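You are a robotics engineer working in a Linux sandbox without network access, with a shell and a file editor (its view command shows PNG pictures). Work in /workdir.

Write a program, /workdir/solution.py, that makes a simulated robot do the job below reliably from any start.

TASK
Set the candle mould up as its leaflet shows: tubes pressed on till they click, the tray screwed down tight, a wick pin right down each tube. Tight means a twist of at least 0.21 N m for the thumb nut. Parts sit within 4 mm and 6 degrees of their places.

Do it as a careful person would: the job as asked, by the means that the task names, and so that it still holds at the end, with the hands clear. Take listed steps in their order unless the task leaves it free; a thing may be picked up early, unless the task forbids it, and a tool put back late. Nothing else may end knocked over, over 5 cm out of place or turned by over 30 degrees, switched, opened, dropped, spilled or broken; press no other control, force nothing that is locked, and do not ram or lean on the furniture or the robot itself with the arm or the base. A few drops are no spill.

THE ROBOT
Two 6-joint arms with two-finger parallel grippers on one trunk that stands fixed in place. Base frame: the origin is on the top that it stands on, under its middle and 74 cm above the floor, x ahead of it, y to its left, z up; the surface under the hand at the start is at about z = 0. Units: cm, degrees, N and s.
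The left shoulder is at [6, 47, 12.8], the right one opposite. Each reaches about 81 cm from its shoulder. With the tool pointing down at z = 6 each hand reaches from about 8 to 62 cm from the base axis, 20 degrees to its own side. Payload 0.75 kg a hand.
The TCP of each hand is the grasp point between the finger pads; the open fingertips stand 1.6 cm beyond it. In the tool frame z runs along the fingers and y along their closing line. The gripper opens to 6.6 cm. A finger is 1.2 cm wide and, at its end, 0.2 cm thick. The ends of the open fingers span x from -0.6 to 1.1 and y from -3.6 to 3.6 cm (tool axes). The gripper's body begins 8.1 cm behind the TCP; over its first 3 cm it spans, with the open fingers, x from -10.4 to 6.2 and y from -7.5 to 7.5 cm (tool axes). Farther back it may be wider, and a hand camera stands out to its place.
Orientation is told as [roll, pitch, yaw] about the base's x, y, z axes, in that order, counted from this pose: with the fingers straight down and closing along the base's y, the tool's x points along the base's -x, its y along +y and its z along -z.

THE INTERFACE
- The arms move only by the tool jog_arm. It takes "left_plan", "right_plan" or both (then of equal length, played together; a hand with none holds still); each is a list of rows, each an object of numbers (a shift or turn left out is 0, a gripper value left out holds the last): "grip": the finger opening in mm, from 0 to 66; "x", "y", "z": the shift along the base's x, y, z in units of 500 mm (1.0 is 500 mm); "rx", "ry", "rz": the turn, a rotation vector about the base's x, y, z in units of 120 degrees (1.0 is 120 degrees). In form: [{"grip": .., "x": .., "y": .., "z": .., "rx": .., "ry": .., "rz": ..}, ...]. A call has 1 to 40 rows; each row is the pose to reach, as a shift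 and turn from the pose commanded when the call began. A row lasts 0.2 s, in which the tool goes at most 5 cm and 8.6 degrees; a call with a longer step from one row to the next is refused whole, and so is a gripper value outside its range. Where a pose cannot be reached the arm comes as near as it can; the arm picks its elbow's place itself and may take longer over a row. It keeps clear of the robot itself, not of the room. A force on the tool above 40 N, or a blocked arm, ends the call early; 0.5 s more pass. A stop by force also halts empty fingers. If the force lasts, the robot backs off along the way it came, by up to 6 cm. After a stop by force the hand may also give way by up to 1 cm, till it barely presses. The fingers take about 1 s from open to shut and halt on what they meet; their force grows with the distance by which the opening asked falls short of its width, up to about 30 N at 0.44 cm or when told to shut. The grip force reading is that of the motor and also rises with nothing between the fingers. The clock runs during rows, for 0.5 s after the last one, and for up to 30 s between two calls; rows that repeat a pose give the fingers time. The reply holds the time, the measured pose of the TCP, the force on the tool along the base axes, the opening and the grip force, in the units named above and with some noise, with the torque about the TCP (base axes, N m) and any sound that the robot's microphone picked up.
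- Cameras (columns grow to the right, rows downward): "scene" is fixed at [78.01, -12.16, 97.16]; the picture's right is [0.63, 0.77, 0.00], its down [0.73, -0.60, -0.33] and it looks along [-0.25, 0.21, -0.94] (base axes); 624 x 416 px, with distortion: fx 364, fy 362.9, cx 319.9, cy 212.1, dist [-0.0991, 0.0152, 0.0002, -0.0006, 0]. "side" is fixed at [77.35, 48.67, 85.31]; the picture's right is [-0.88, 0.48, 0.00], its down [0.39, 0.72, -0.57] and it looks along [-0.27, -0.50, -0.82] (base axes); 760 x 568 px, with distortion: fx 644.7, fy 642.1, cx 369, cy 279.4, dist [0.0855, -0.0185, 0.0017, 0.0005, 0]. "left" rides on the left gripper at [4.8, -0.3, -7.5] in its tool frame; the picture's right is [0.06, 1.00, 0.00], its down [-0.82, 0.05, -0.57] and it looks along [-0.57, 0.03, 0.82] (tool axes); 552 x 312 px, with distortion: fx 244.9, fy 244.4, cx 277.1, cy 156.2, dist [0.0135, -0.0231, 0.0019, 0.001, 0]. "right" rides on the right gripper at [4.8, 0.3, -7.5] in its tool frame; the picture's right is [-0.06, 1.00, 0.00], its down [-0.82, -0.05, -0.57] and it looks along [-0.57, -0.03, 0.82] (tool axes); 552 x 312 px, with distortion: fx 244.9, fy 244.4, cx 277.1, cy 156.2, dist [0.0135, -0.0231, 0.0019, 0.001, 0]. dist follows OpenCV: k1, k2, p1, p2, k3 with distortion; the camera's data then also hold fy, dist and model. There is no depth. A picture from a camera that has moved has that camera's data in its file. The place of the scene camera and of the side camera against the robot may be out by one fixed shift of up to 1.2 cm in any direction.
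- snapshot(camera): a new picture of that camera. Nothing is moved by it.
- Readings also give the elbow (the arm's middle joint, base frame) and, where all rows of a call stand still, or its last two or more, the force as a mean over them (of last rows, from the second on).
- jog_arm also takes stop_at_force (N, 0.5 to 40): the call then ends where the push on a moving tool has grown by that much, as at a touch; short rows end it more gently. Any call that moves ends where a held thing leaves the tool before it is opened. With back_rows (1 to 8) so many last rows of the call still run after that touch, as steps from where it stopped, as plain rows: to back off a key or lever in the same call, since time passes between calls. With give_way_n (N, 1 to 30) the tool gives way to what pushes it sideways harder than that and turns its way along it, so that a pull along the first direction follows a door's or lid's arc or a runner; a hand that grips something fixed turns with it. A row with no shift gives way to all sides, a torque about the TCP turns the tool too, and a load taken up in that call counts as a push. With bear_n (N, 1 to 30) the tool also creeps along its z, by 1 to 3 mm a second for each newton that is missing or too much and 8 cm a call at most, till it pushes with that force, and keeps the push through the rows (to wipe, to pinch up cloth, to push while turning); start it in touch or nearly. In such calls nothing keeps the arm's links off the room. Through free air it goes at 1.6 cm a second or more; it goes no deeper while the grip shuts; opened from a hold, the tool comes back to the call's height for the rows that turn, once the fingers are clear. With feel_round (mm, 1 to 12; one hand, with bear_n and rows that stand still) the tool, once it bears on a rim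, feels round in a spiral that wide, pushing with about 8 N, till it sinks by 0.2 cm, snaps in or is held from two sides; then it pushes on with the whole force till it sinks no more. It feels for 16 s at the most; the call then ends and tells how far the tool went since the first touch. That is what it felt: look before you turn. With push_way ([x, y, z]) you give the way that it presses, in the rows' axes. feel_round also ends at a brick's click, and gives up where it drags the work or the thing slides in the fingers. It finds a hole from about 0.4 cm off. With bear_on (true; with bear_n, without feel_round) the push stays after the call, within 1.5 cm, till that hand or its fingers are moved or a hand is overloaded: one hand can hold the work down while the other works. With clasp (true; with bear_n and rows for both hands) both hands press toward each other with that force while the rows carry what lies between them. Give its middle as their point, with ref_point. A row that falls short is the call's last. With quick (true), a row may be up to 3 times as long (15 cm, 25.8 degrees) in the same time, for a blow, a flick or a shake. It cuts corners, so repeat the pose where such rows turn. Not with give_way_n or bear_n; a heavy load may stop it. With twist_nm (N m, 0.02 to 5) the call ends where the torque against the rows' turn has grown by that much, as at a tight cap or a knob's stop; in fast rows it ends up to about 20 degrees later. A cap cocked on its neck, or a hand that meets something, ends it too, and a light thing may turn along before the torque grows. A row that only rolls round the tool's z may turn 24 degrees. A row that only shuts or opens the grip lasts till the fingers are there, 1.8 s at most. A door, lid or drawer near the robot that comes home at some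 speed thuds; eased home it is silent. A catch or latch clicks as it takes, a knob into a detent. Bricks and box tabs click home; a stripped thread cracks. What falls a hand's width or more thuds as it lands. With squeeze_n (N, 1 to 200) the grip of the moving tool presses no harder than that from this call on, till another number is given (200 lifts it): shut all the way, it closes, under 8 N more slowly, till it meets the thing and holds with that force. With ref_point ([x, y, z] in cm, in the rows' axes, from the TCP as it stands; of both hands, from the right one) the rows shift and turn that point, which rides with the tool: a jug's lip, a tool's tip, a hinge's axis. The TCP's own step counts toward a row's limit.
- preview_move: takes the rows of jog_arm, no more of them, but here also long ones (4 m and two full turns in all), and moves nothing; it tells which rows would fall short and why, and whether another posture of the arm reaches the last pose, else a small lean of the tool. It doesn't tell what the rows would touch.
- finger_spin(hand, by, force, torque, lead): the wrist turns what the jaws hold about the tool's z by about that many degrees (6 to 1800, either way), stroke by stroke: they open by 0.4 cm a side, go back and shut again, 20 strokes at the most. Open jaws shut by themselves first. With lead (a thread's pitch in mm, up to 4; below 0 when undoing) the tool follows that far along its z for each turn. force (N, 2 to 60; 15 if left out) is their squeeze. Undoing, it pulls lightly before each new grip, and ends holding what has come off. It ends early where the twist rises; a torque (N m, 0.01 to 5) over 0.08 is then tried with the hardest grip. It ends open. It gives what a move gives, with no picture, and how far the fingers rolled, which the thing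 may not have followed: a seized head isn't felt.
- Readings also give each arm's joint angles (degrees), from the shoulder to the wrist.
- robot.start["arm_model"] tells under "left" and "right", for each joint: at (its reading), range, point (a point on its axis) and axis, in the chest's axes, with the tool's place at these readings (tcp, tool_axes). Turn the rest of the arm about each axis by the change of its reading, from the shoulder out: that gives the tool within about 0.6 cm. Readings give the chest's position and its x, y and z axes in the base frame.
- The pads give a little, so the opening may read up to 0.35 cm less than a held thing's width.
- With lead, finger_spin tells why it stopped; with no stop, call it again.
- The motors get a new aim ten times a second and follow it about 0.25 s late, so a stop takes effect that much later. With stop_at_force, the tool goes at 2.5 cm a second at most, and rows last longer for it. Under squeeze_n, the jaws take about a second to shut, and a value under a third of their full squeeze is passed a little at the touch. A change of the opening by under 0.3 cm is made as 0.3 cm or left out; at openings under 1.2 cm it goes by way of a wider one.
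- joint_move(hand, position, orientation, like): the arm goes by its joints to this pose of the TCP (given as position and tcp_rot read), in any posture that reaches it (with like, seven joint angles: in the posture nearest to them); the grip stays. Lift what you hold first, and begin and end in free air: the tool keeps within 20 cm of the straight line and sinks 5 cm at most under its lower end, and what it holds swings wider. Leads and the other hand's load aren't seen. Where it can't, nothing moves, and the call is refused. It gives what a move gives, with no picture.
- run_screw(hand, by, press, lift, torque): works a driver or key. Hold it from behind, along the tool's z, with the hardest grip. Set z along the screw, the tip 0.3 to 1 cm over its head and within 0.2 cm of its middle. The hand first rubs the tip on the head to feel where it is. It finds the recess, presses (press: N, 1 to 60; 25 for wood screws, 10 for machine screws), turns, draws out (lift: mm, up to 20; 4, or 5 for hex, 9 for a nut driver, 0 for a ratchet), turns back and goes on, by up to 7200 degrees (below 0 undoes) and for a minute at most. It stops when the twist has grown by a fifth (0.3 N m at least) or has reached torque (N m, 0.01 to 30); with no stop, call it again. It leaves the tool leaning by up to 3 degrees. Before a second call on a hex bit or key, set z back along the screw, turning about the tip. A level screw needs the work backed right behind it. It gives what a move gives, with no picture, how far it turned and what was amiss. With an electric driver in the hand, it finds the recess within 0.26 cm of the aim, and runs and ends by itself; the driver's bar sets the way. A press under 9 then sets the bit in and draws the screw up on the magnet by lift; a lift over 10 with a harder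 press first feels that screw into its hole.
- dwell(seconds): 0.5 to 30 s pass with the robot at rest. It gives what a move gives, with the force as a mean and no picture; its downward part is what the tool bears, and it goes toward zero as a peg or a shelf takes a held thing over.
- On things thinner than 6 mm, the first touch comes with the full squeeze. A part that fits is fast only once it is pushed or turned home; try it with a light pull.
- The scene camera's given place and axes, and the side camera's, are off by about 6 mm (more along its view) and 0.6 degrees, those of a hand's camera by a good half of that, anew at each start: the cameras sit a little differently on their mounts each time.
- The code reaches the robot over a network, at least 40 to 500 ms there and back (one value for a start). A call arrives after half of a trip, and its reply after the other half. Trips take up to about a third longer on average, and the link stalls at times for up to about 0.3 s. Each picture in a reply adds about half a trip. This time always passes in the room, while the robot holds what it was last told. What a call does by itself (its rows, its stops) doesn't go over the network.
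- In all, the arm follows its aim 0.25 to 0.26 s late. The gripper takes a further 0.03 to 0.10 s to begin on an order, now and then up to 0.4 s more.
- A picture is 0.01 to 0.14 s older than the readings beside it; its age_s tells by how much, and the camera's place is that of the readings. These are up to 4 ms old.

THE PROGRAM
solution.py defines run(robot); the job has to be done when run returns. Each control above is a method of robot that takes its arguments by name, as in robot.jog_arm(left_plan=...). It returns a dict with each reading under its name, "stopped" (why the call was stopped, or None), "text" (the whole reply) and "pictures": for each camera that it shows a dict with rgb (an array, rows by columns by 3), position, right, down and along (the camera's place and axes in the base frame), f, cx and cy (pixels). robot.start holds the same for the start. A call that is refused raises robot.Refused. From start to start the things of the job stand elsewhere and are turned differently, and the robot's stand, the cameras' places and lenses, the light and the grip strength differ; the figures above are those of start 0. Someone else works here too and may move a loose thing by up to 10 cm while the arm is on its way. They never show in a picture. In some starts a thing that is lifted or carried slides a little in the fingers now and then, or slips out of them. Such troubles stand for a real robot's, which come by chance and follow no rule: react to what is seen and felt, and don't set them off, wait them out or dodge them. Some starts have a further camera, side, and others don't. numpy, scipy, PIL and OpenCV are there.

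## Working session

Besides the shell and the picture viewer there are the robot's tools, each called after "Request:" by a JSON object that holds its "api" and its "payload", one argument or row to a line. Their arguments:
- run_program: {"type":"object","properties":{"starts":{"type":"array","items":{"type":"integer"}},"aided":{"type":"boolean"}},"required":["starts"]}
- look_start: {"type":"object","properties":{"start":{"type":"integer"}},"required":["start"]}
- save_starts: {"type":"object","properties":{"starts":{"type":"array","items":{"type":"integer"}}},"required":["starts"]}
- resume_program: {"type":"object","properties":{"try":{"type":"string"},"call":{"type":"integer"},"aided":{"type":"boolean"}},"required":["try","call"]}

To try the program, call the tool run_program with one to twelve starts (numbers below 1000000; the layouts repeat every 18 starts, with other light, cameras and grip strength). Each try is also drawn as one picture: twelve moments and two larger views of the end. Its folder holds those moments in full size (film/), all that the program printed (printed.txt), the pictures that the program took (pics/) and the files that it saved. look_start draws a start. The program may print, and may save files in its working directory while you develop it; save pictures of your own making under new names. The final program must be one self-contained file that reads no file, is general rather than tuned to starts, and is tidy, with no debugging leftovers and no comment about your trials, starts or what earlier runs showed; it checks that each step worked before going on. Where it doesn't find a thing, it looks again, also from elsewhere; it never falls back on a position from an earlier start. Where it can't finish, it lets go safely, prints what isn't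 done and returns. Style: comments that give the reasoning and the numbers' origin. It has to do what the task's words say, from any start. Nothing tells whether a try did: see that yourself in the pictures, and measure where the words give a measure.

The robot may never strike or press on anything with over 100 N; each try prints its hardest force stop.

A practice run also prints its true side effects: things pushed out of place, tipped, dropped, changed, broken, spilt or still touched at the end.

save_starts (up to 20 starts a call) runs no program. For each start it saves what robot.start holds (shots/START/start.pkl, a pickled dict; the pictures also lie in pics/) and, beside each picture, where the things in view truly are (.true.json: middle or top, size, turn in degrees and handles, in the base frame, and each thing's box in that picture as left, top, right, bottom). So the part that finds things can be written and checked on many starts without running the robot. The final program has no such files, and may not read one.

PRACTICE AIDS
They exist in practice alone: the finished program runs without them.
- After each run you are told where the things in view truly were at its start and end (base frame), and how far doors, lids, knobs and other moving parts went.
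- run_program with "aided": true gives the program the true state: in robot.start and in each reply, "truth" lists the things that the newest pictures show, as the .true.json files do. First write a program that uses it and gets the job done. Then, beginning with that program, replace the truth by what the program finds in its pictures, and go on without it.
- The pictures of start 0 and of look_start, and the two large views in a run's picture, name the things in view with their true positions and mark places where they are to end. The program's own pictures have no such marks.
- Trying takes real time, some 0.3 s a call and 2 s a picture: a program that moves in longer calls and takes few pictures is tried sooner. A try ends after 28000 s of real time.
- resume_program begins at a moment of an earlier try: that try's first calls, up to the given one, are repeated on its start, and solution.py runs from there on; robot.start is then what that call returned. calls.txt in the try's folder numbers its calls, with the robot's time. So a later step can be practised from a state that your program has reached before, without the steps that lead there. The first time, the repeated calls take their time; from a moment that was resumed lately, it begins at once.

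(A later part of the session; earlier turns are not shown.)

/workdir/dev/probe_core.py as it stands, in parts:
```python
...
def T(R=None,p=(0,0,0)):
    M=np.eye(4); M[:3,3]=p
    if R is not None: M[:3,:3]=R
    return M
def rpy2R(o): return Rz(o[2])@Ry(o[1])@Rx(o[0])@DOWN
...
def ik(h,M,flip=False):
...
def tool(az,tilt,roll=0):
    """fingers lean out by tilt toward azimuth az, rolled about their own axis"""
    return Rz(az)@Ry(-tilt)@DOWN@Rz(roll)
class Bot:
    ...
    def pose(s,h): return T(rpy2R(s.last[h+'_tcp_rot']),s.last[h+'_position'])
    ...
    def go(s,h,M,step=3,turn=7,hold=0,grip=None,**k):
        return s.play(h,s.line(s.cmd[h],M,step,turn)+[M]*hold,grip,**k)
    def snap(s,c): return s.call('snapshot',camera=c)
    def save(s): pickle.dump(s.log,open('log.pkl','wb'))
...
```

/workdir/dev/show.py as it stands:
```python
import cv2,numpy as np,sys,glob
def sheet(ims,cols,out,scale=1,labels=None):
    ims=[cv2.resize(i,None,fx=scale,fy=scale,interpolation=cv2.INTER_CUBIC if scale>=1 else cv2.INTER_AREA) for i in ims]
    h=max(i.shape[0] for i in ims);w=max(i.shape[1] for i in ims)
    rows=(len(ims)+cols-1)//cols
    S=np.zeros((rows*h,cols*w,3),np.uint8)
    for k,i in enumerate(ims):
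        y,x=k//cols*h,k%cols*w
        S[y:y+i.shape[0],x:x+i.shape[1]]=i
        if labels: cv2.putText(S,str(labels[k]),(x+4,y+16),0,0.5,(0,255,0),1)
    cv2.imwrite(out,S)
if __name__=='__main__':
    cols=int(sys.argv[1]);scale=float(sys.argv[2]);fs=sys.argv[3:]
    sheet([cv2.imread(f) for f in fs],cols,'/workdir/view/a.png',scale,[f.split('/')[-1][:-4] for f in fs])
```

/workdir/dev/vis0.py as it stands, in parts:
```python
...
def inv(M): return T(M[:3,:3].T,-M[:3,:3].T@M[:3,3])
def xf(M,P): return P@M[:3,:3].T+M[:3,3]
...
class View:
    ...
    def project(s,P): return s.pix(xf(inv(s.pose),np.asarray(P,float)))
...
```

View /workdir/view/a.png

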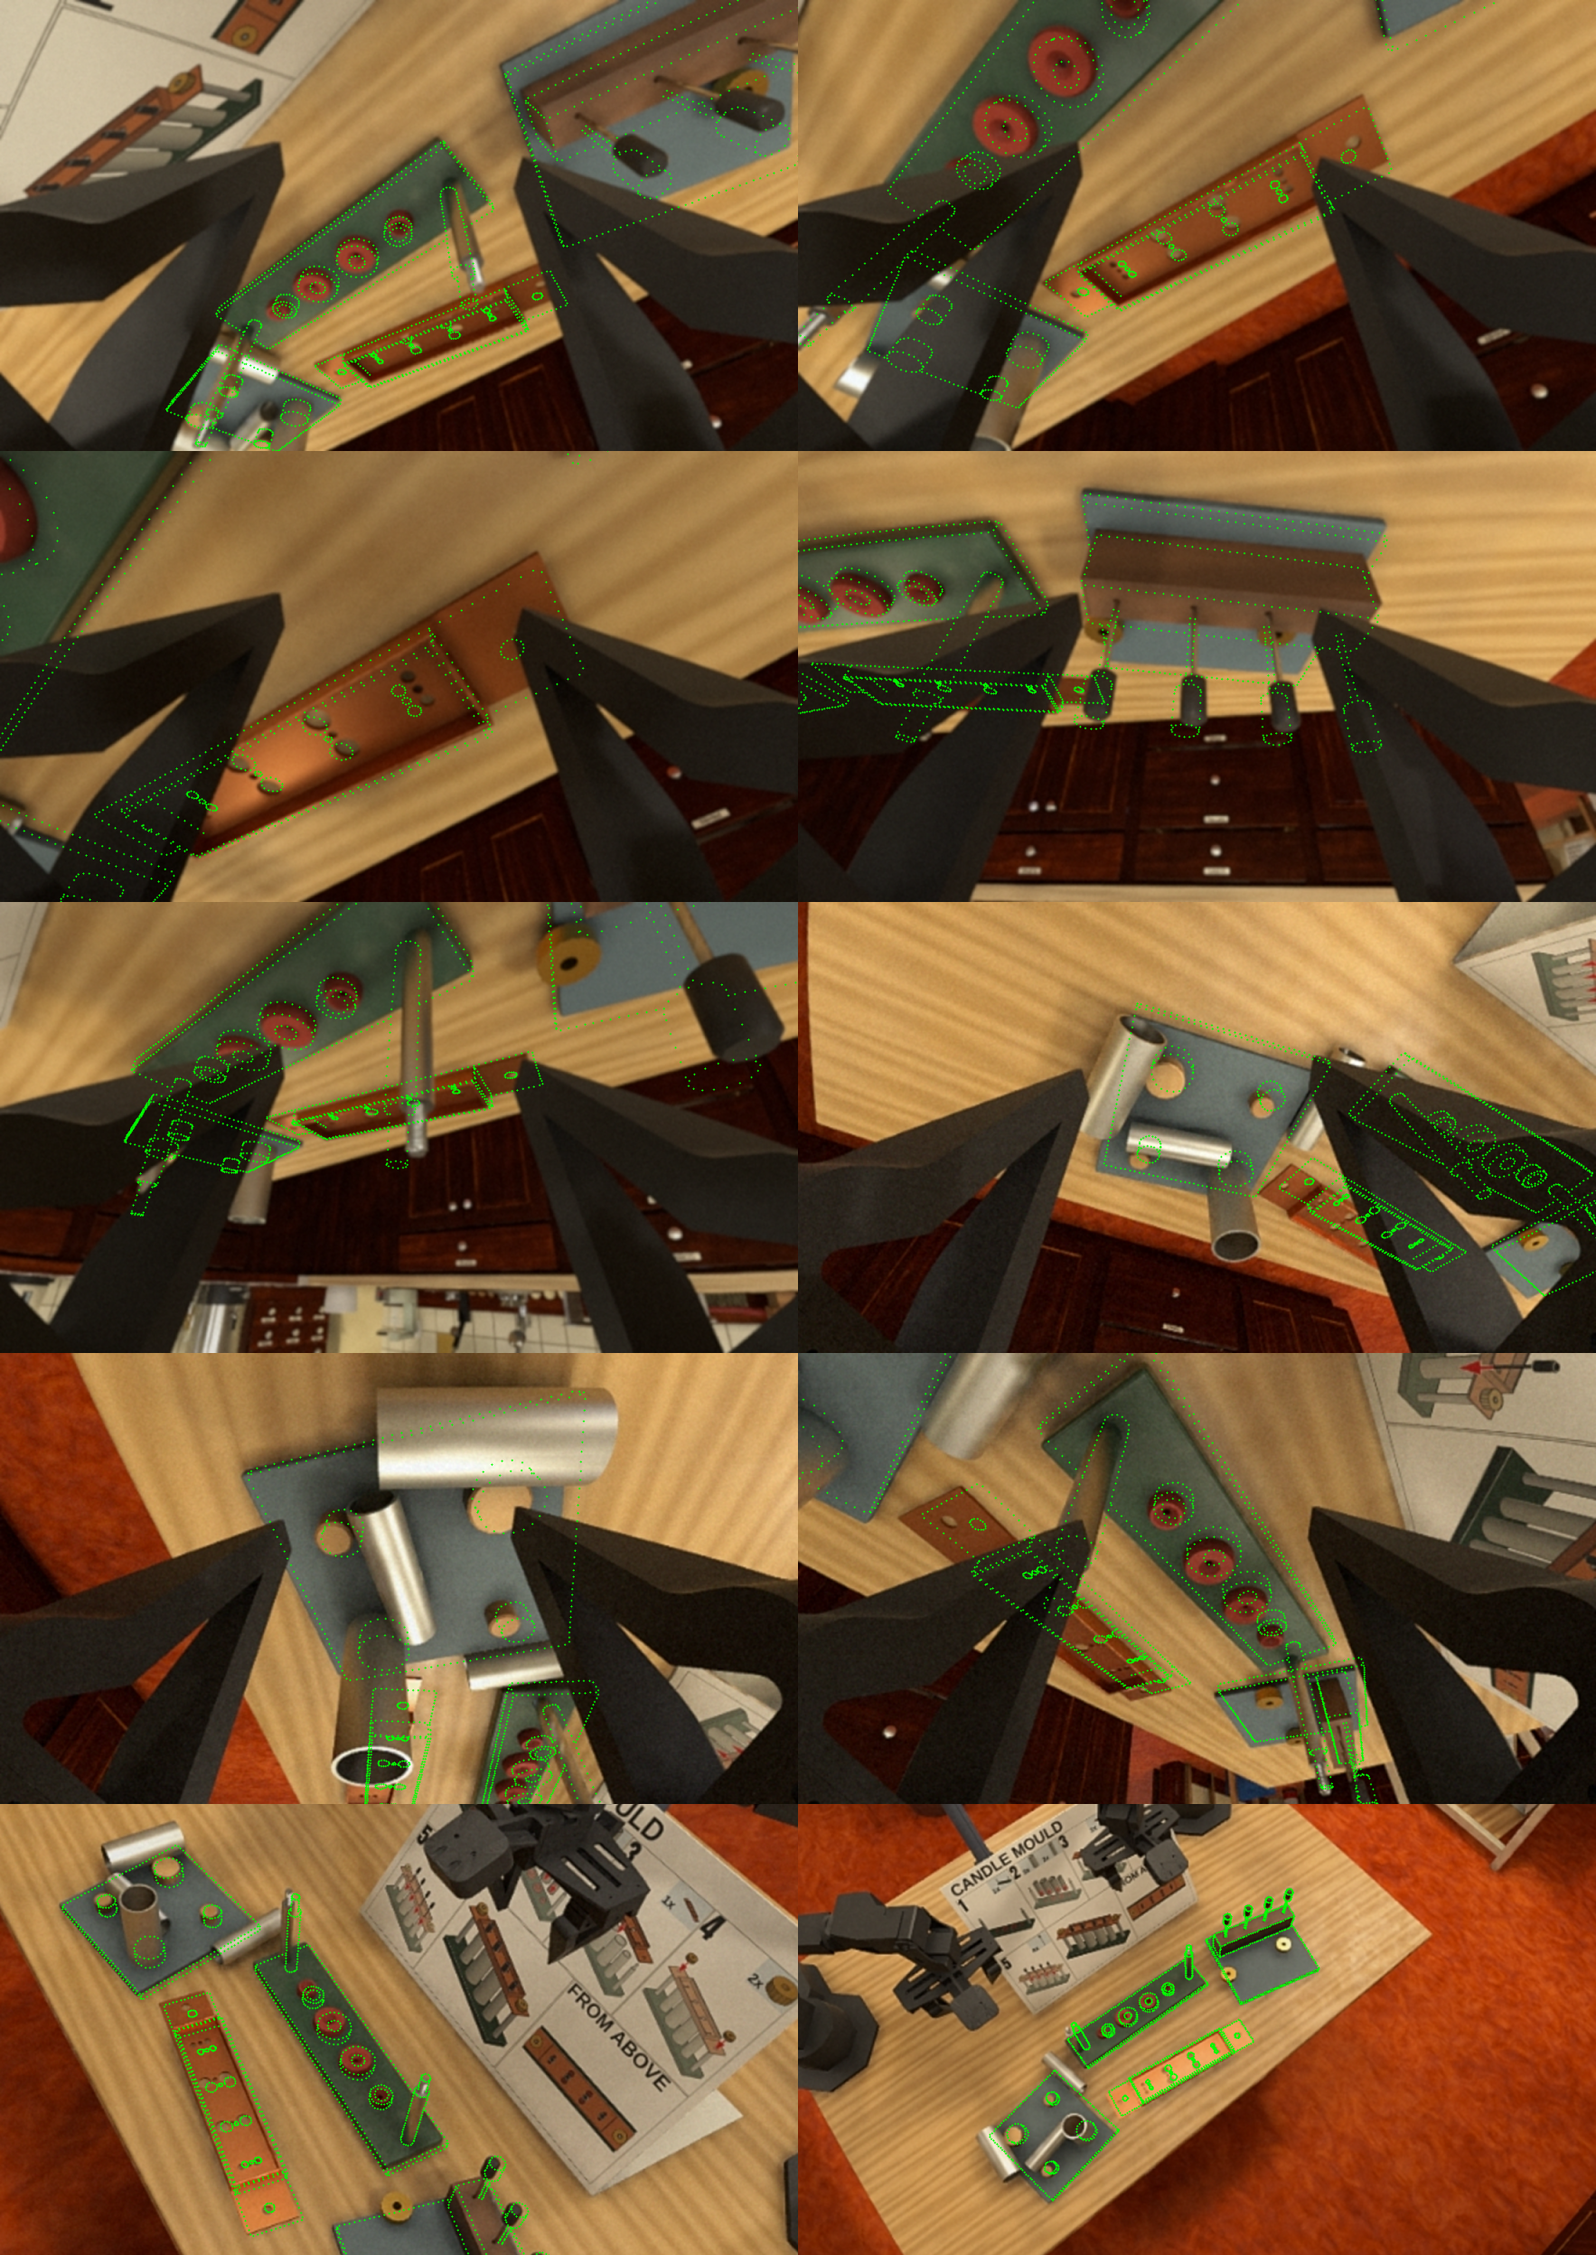

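```bash
cd /workdir/dev; cat > p2.py <<'EOF'
def run(robot):
    b=Bot(robot)
    try:
        for h,y in (('right',-50),('left',56)):
            b.go(h,T(tool(0,0),[35,y*0.8,28]))
            b.go(h,T(tool(0,0),[28,y,12]))
            for g in (66,54,41,28,13,5,0):
                b.go(h,b.cmd[h],hold=1,grip=g); b.snap(h)
            b.go(h,T(tool(0,0),[35,y*0.8,34]),grip=41)
        # the left hand in front of the right camera
        b.go('right',T(tool(90,55),[50,-20,42]))
        for az,tilt,roll in ((0,0,0),(-90,0,0),(0,60,0),(-90,60,0)):
            M=T(tool(az,tilt,roll),[48,10,26] if tilt==0 else [52,8,34]); print(ik('left',M))
            b.go('left',M,hold=2); b.snap('right'); b.snap('side'); b.snap('scene')
    finally: b.save()
EOF
cat probe_core.py p2.py > ../solution.py
```

```text
(no output)
```

Request:
{"api": "run_program", "payload": {
  "starts": [0,3,17]
}}

```text
start 0: the program ran to its end; ended at 50 s after 51 calls; force stops 0; side effects: none; picture: runs/004_start0/film.png
truly, at the start (base frame, cm): candle mould foot middle [41.3, 5.1, 6.6], turned 88.0 degrees; pouring tray middle [55.4, 4.7, 0.8], turned 81.0 degrees; wick pin middle [41.2, 27.4, 6.9], turned 76.0 degrees; wick pin middle [42.3, 31.7, 6.9], turned 76.0 degrees; wick pin middle [43.3, 35.9, 6.9], turned 76.0 degrees; wick pin middle [44.4, 40.2, 6.9], turned 76.0 degrees; slim mould tube middle [52.3, -23.0, 2.3], turned 12.0 degrees; stout mould tube middle [54.3, -16.7, 5.7], turned 99.0 degrees; stout mould tube middle [48.0, -30.6, 3.0], turned 87.0 degrees; slim mould tube middle [42.7, -12.9, 1.4], turned 99.0 degrees; thumb nut middle [46.9, 23.8, 1.7], turned -101.0 degrees; thumb nut middle [48.9, 36.8, 1.7], turned -84.0 degrees;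 candle mould leaflet middle [19.3, 10.2, 13.3], turned 90.0 degrees; tube board middle [50.5, -21.9, 1.3], turned 99.0 degrees; wick pin board middle [47.2, 32.6, 2.7], turned 76.0 degrees
truly, at the end (base frame, cm): candle mould foot middle [41.3, 5.1, 6.6], turned 88.0 degrees; pouring tray middle [55.4, 4.7, 0.8], turned 81.0 degrees; wick pin middle [41.2, 27.4, 6.9], turned 76.0 degrees; wick pin middle [42.3, 31.7, 6.9], turned 76.0 degrees; wick pin middle [43.3, 35.9, 6.9], turned 76.0 degrees; wick pin middle [44.4, 40.2, 6.9], turned 76.0 degrees; slim mould tube middle [52.3, -23.0, 2.3], turned 12.0 degrees; stout mould tube middle [54.3, -16.7, 5.7], turned 99.0 degrees; stout mould tube middle [48.0, -30.6, 3.0], turned 87.0 degrees; slim mould tube middle [42.7, -12.9, 1.4], turned 99.0 degrees; thumb nut middle [46.9, 23.8, 1.7], turned -101.0 degrees; thumb nut middle [48.9, 36.8, 1.7], turned -84.0 degrees; wick pin board middle [47.2, 32.6, 2.7], turned 76.0 degrees; candle mould leaflet middle [19.3, 10.2, 13.3], turned 90.0 degrees; tube board middle [50.5, -21.9, 1.3], turned 99.0 degrees
None
None
[ 53.65  28.1   47.36 -48.7   68.19  57.11]
[ 25.26  37.34  31.25  52.53  80.7  -58.56]

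start 3: the program ran to its end; ended at 50 s after 51 calls; force stops 0; side effects: none; picture: runs/004_start3/film.png
truly, at the start (base frame, cm): candle mould foot middle [35.0, 4.8, 6.6], turned 95.0 degrees; pouring tray middle [49.6, 5.8, 0.8], turned 79.0 degrees; wick pin middle [36.5, 26.1, 6.9], turned 87.0 degrees; wick pin middle [36.7, 30.5, 6.9], turned 87.0 degrees; wick pin middle [36.9, 34.9, 6.9], turned 87.0 degrees; wick pin middle [37.2, 39.3, 6.9], turned 87.0 degrees; slim mould tube middle [44.8, -29.7, 2.3], turned 26.0 degrees; stout mould tube middle [46.7, -17.2, 5.7], turned 86.0 degrees; stout mould tube middle [33.7, -28.5, 2.9], turned 19.0 degrees; slim mould tube middle [37.3, -19.5, 2.3], turned -118.0 degrees; thumb nut middle [44.0, 31.6, 1.7], turned 0.0 degrees; thumb nut middle [48.1, 24.3, 1.7], turned 134.0 degrees; candle mould leaflet middle [17.0, 4.9, 13.3], turned 87.0 degrees; tube board middle [41.9, -21.3, 1.3], turned 86.0 degrees; wick pin board middle [41.4, 32.4, 2.7], turned 87.0 degrees
truly, at the end (base frame, cm): candle mould foot middle [35.0, 4.8, 6.6], turned 95.0 degrees; pouring tray middle [49.6, 5.8, 0.8], turned 79.0 degrees; wick pin middle [36.5, 26.1, 6.9], turned 87.0 degrees; wick pin middle [36.7, 30.5, 6.9], turned 87.0 degrees; wick pin middle [36.9, 34.9, 6.9], turned 87.0 degrees; wick pin middle [37.2, 39.3, 6.9], turned 87.0 degrees; slim mould tube middle [44.8, -29.7, 2.3], turned 26.0 degrees; stout mould tube middle [46.7, -17.2, 5.7], turned 86.0 degrees; stout mould tube middle [33.7, -28.5, 2.9], turned 19.0 degrees; slim mould tube middle [37.3, -19.5, 2.3], turned -118.0 degrees; thumb nut middle [44.0, 31.6, 1.7], turned 0.0 degrees; thumb nut middle [48.1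, 24.3, 1.7], turned 134.0 degrees; wick pin board middle [41.4, 32.4, 2.7], turned 87.0 degrees; candle mould leaflet middle [17.0, 4.9, 13.3], turned 87.0 degrees; tube board middle [41.9, -21.3, 1.3], turned 86.0 degrees
None
None
[ 53.65  28.1   47.36 -48.7   68.19  57.11]
[ 25.26  37.34  31.25  52.53  80.7  -58.56]

start 17: the program ran to its end; ended at 62 s after 51 calls; force stops 0; side effects: none; picture: runs/004_start17/film.png
truly, at the start (base frame, cm): candle mould foot middle [44.4, -3.4, 6.6], turned 90.0 degrees; pouring tray middle [56.4, -3.9, 0.8], turned 74.0 degrees; wick pin middle [51.5, 17.6, 6.9], turned 81.0 degrees; wick pin middle [52.2, 21.9, 6.9], turned 81.0 degrees; wick pin middle [52.9, 26.3, 6.9], turned 81.0 degrees; wick pin middle [53.6, 30.6, 6.9], turned 81.0 degrees; slim mould tube middle [56.3, -38.0, 2.3], turned -154.0 degrees; stout mould tube middle [61.1, -28.7, 3.0], turned 94.0 degrees; stout mould tube middle [50.1, -34.5, 5.7], turned 91.0 degrees; slim mould tube middle [53.0, -28.8, 2.3], turned -177.0 degrees; thumb nut middle [59.0, 14.4, 1.7], turned -88.0 degrees; thumb nut middle [44.8, 20.0, 0.8], turned -178.0 degrees; candle mould leaflet middle [26.1, -1.4, 13.3], turned 98.0 degrees; wick pin board middle [57.0, 23.3, 2.7], turned 81.0 degrees; tube board middle [54.5, -29.9, 1.3], turned 91.0 degrees
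truly, at the end (base frame, cm): candle mould foot middle [44.4, -3.4, 6.6], turned 90.0 degrees; pouring tray middle [56.4, -3.9, 0.8], turned 74.0 degrees; wick pin middle [51.5, 17.6, 6.9], turned 81.0 degrees; wick pin middle [52.2, 21.9, 6.9], turned 81.0 degrees; wick pin middle [52.9, 26.3, 6.9], turned 81.0 degrees; wick pin middle [53.6, 30.6, 6.9], turned 81.0 degrees; slim mould tube middle [56.3, -38.0, 2.3], turned -154.0 degrees; stout mould tube middle [61.1, -28.7, 3.0], turned 94.0 degrees; stout mould tube middle [50.1, -34.5, 5.7], turned 91.0 degrees; slim mould tube middle [53.0, -28.8, 2.3], turned -177.0 degrees; thumb nut middle [59.0, 14.4, 1.7], turned -88.0 degrees; thumb nut middle [44.8, 20.0, 0.8], turned -178.0 degrees; wick pin board middle [57.0, 23.3, 2.7], turned 81.0 degrees; candle mould leaflet middle [26.1, -1.4, 13.3], turned 98.0 degrees; tube board middle [54.5, -29.9, 1.3], turned 91.0 degrees
None
None
[ 53.65  28.1   47.36 -48.7   68.19  57.11]
[ 25.26  37.34  31.25  52.53  80.7  -58.56]
```

```bash
cd /workdir; ls -la --time-style=full-iso runs/*/log.pkl runs/*/solution.py
```

```text
-rw-r--r-- 1 agent agent  4156188 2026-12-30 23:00:06.352840809 +0000 runs/002_start0/log.pkl
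-rw-r--r-- 1 agent agent      987 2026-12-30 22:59:58.603508039 +0000 runs/002_start0/solution.py
-rw-r--r-- 1 agent agent 12585459 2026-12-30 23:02:55.824848911 +0000 runs/003_start0/log.pkl
-rw-r--r-- 1 agent agent     5522 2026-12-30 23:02:07.145220380 +0000 runs/003_start0/solution.py
-rw-r--r-- 1 agent agent 20803065 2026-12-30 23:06:30.444859171 +0000 runs/004_start0/log.pkl
-rw-r--r-- 1 agent agent     4563 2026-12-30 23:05:46.280971158 +0000 runs/004_start0/solution.py
-rw-r--r-- 1 agent agent 20803190 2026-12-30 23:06:40.020859629 +0000 runs/004_start17/log.pkl
-rw-r--r-- 1 agent agent     4563 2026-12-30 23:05:46.598273360 +0000 runs/004_start17/solution.py
-rw-r--r-- 1 agent agent 20803135 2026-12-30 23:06:31.068859201 +0000 runs/004_start3/log.pkl
-rw-r--r-- 1 agent agent     4563 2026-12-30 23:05:46.476493609 +0000 runs/004_start3/solution.py
```

```bash
cd /workdir; ls runs/004_start17/pics | grep png | tr '\n' ' '; python3 - <<'EOF'
import glob,cv2,sys
sys.path.insert(0,'dev')
from show import sheet
fs=sorted(f for f in glob.glob('runs/004_start17/pics/*.png') if '000_' not in f)
ims=[cv2.imread(f) for f in fs]
g=lambda im:(255*(im/255.)**0.55).astype('uint8')
sheet([g(i) for i in ims[:7]+ims[7:9]],3,'view/a.png',1)
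sheet([g(ims[k]) for k in (14,17,20,23)],2,'view/b.png',1.5)
EOF
```

```text
000_left.png 000_right.png 000_scene.png 000_side.png 005_right.png 007_right.png 009_right.png 012_right.png 014_right.png 016_right.png 019_right.png 025_left.png 028_left.png 030_left.png 032_left.png 035_left.png 037_left.png 039_left.png 045_right.png 046_side.png 047_scene.png 049_right.png 050_side.png 051_scene.png 053_right.png 054_side.png 055_scene.png 057_right.png 058_side.png 059_scene.png 
```

View /workdir/view/a.png

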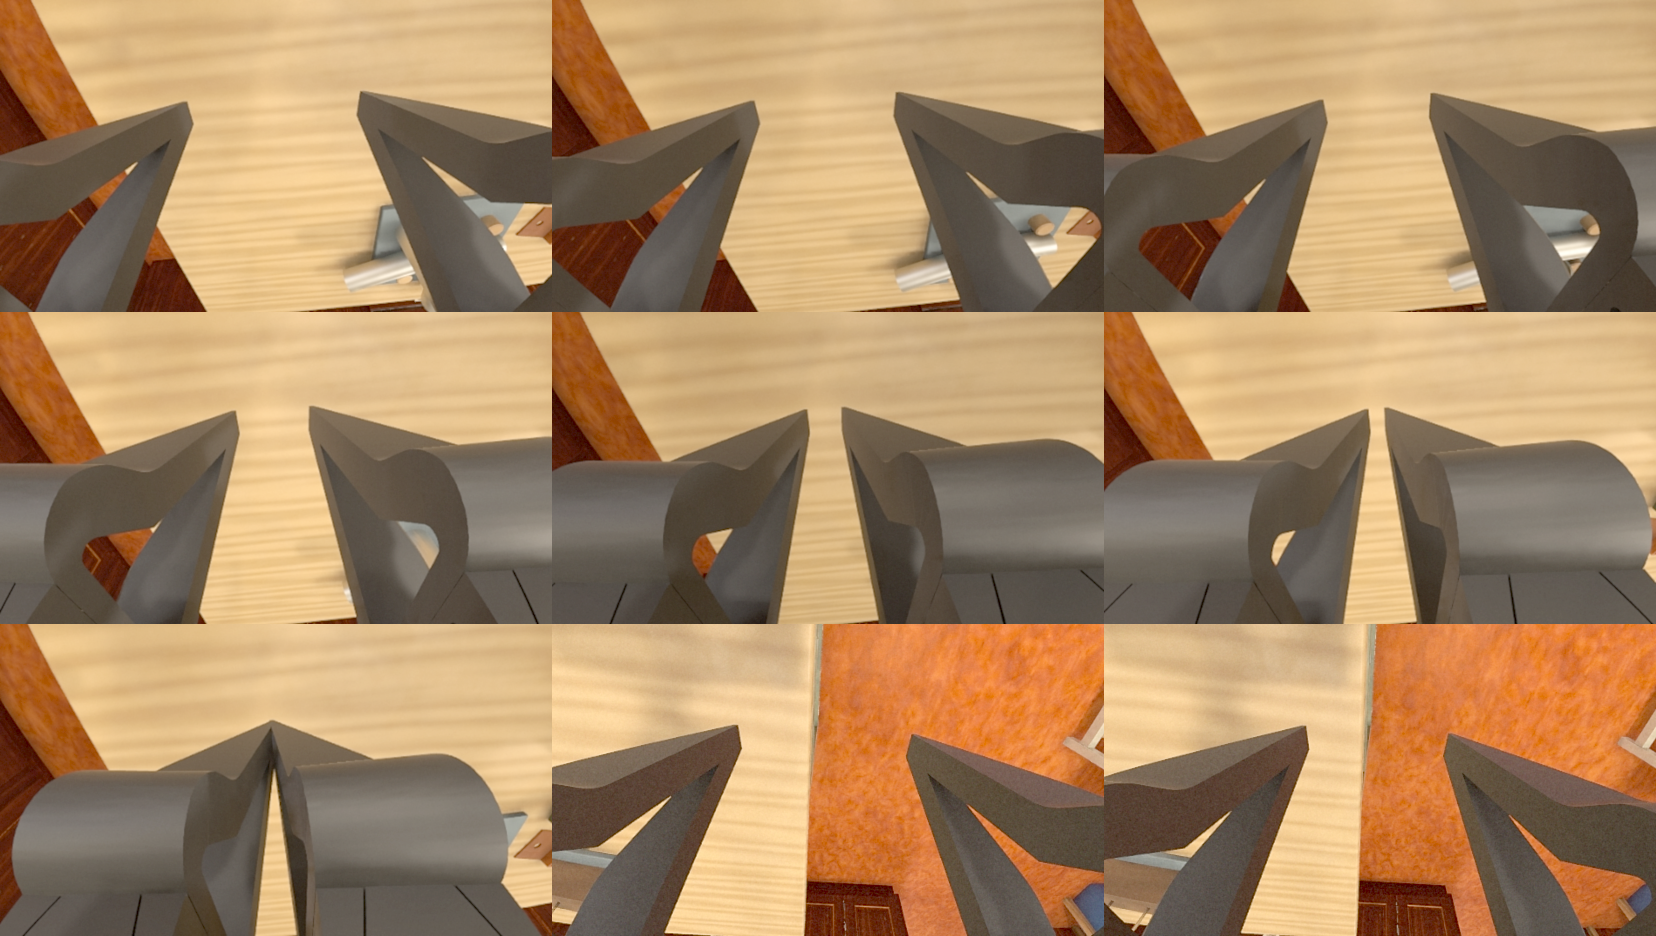

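View /workdir/view/b.png

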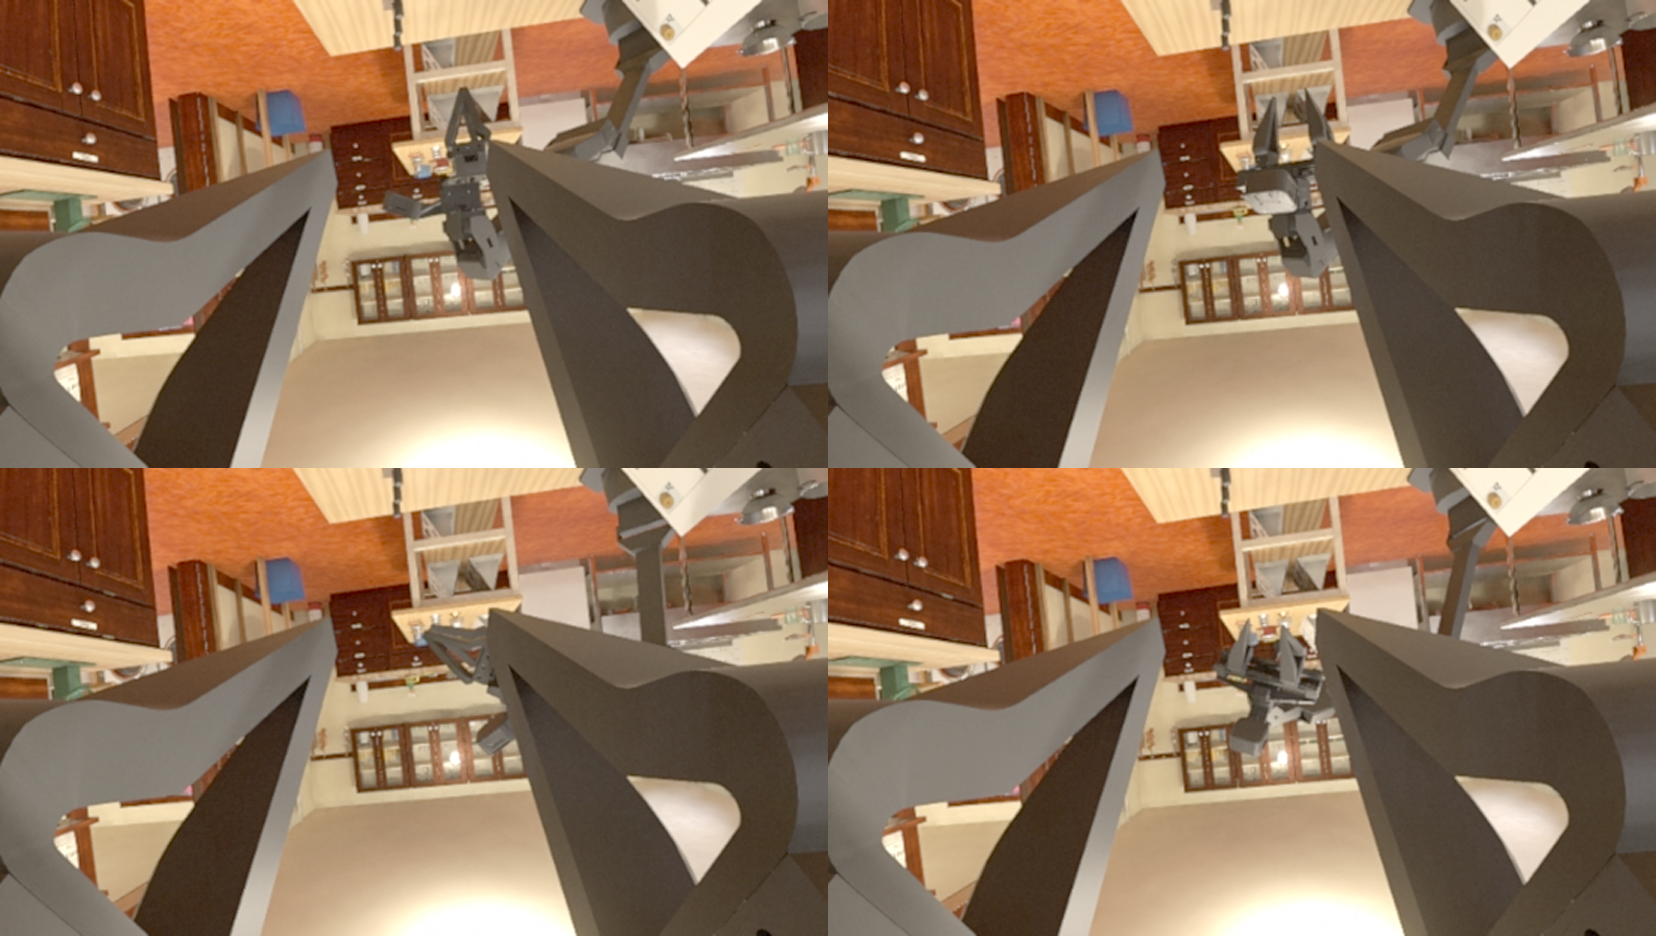

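```bash
cd /workdir/dev; cat > t2.py <<'EOF'
from vis0 import *; from show import sheet
L=pickle.load(open('../runs/004_start17/log.pkl','rb'))
for l in L[1:]:
    if l[0]=='jog_arm':
        h='left' if 'left_plan' in l[1] else 'right'
        print(h,l[1][h+'_plan'][-1].get('grip'),len(l[1][h+'_plan']),l[2]['time'],l[2][h+'_opening'],l[2][h+'_gripper_force'],np.array(l[2][h+'_position'])-l[4][h][:3,3])
# rectify views of the left gripper onto the tool's x-z and y-z planes
ims=[]
for run,cam,k,plane in (('004_start17','right',0,'xz'),('004_start17','right',1,'yz'),('004_start17','side',2,'xz'),('004_start3','side',0,'xz'),('004_start17','scene',2,'yz'),('004_start3','side',2,'xz')):
    L=pickle.load(open(f'../runs/{run}/log.pkl','rb'))
    idx=[i for i,l in enumerate(L) if l[0]=='snapshot' and l[1]['camera']==cam][-4:][k]
    v=View(L[idx][2]['pictures'][cam]); r=[l[2] for l in L[:idx] if 'left_position' in l[2]][-1]
    M=T(rpy2R(r['left_tcp_rot']),r['left_position'])
    a,z=np.meshgrid(np.arange(-13,13,.05),np.arange(-25,4,.05))
    P=np.stack([a,0*a,z],-1) if plane=='xz' else np.stack([0*a,a,z],-1)
    uv=v.project(xf(M,P)).astype(np.float32)
    im=cv2.remap((255*(v.rgb[...,::-1]/255.)**.6).astype('uint8'),uv[...,0],uv[...,1],cv2.INTER_CUBIC)
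    for g in range(-10,11,5): im[::4,int((g+13)*20)]=(0,255,0)
    for g in range(-20,1,5): im[int((g+25)*20),::4]=(0,255,0)
    ims.append(im); print(xf(inv(M),v.pose[:3,3]))
sheet(ims,3,'../view/a.png')
EOF
python3 t2.py
```

```text
right None 8 2.3 6.61 0.1 [ 0.09  0.14 -0.4 ]
right None 7 4.5 6.61 0.2 [0.16 0.15 0.41]
right 66 2 5.6 6.61 0.1 [0.11 0.09 0.28]
right 54 2 7.4 5.4 0.1 [0.04 0.05 0.25]
right 41 2 9.2 4.1 0.0 [0.05 0.05 0.24]
right 28 2 10.9 2.81 0.1 [0.03 0.06 0.23]
right 13 2 12.7 1.29 0.0 [0.02 0.06 0.24]
right 5 2 14.5 0.61 0.0 [0.01 0.06 0.24]
right 0 2 16.2 0.0 20.3 [0.   0.07 0.25]
right 41 9 19.2 4.07 0.1 [-0.13  0.05  0.08]
left None 13 22.5 6.61 0.0 [ 0.5  -0.02  0.37]
left None 7 24.7 6.61 0.1 [-0.28  0.21  1.08]
left 66 2 25.9 6.61 0.1 [-0.36  0.23  0.97]
left 54 2 27.6 5.4 0.0 [-0.39  0.28  0.94]
left 41 2 29.4 4.1 0.1 [-0.39  0.24  0.89]
left 28 2 31.1 2.81 0.0 [-0.44  0.28  0.87]
left 13 2 32.9 1.29 0.0 [-0.43  0.27  0.85]
left 5 2 34.6 0.61 0.1 [-0.45  0.28  0.84]
left 0 2 36.4 0.0 20.3 [-0.45  0.26  0.84]
left 41 9 39.3 4.1 0.0 [-0.28  0.37  0.76]
right None 15 43.1 4.07 0.0 [-0.22 -0.84 -0.23]
left None 15 46.1 4.1 0.1 [-2.71  7.09  2.14]
left None 15 50.4 4.1 0.0 [-2.87  7.33  1.82]
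left None 17 55.7 4.1 0.0 [-2.96  7.46  1.89]
left None 15 60.8 4.1 0.0 [-2.92  7.41  1.75]
[ -3.79 -46.94 -13.77]
[-45.26 -13.58 -14.35]
[-52.84  29.4    9.89]
[-43.39 -73.52 -33.96]
[-56.48 -50.27  -5.24]
[-21.71 -80.54  20.99]
```

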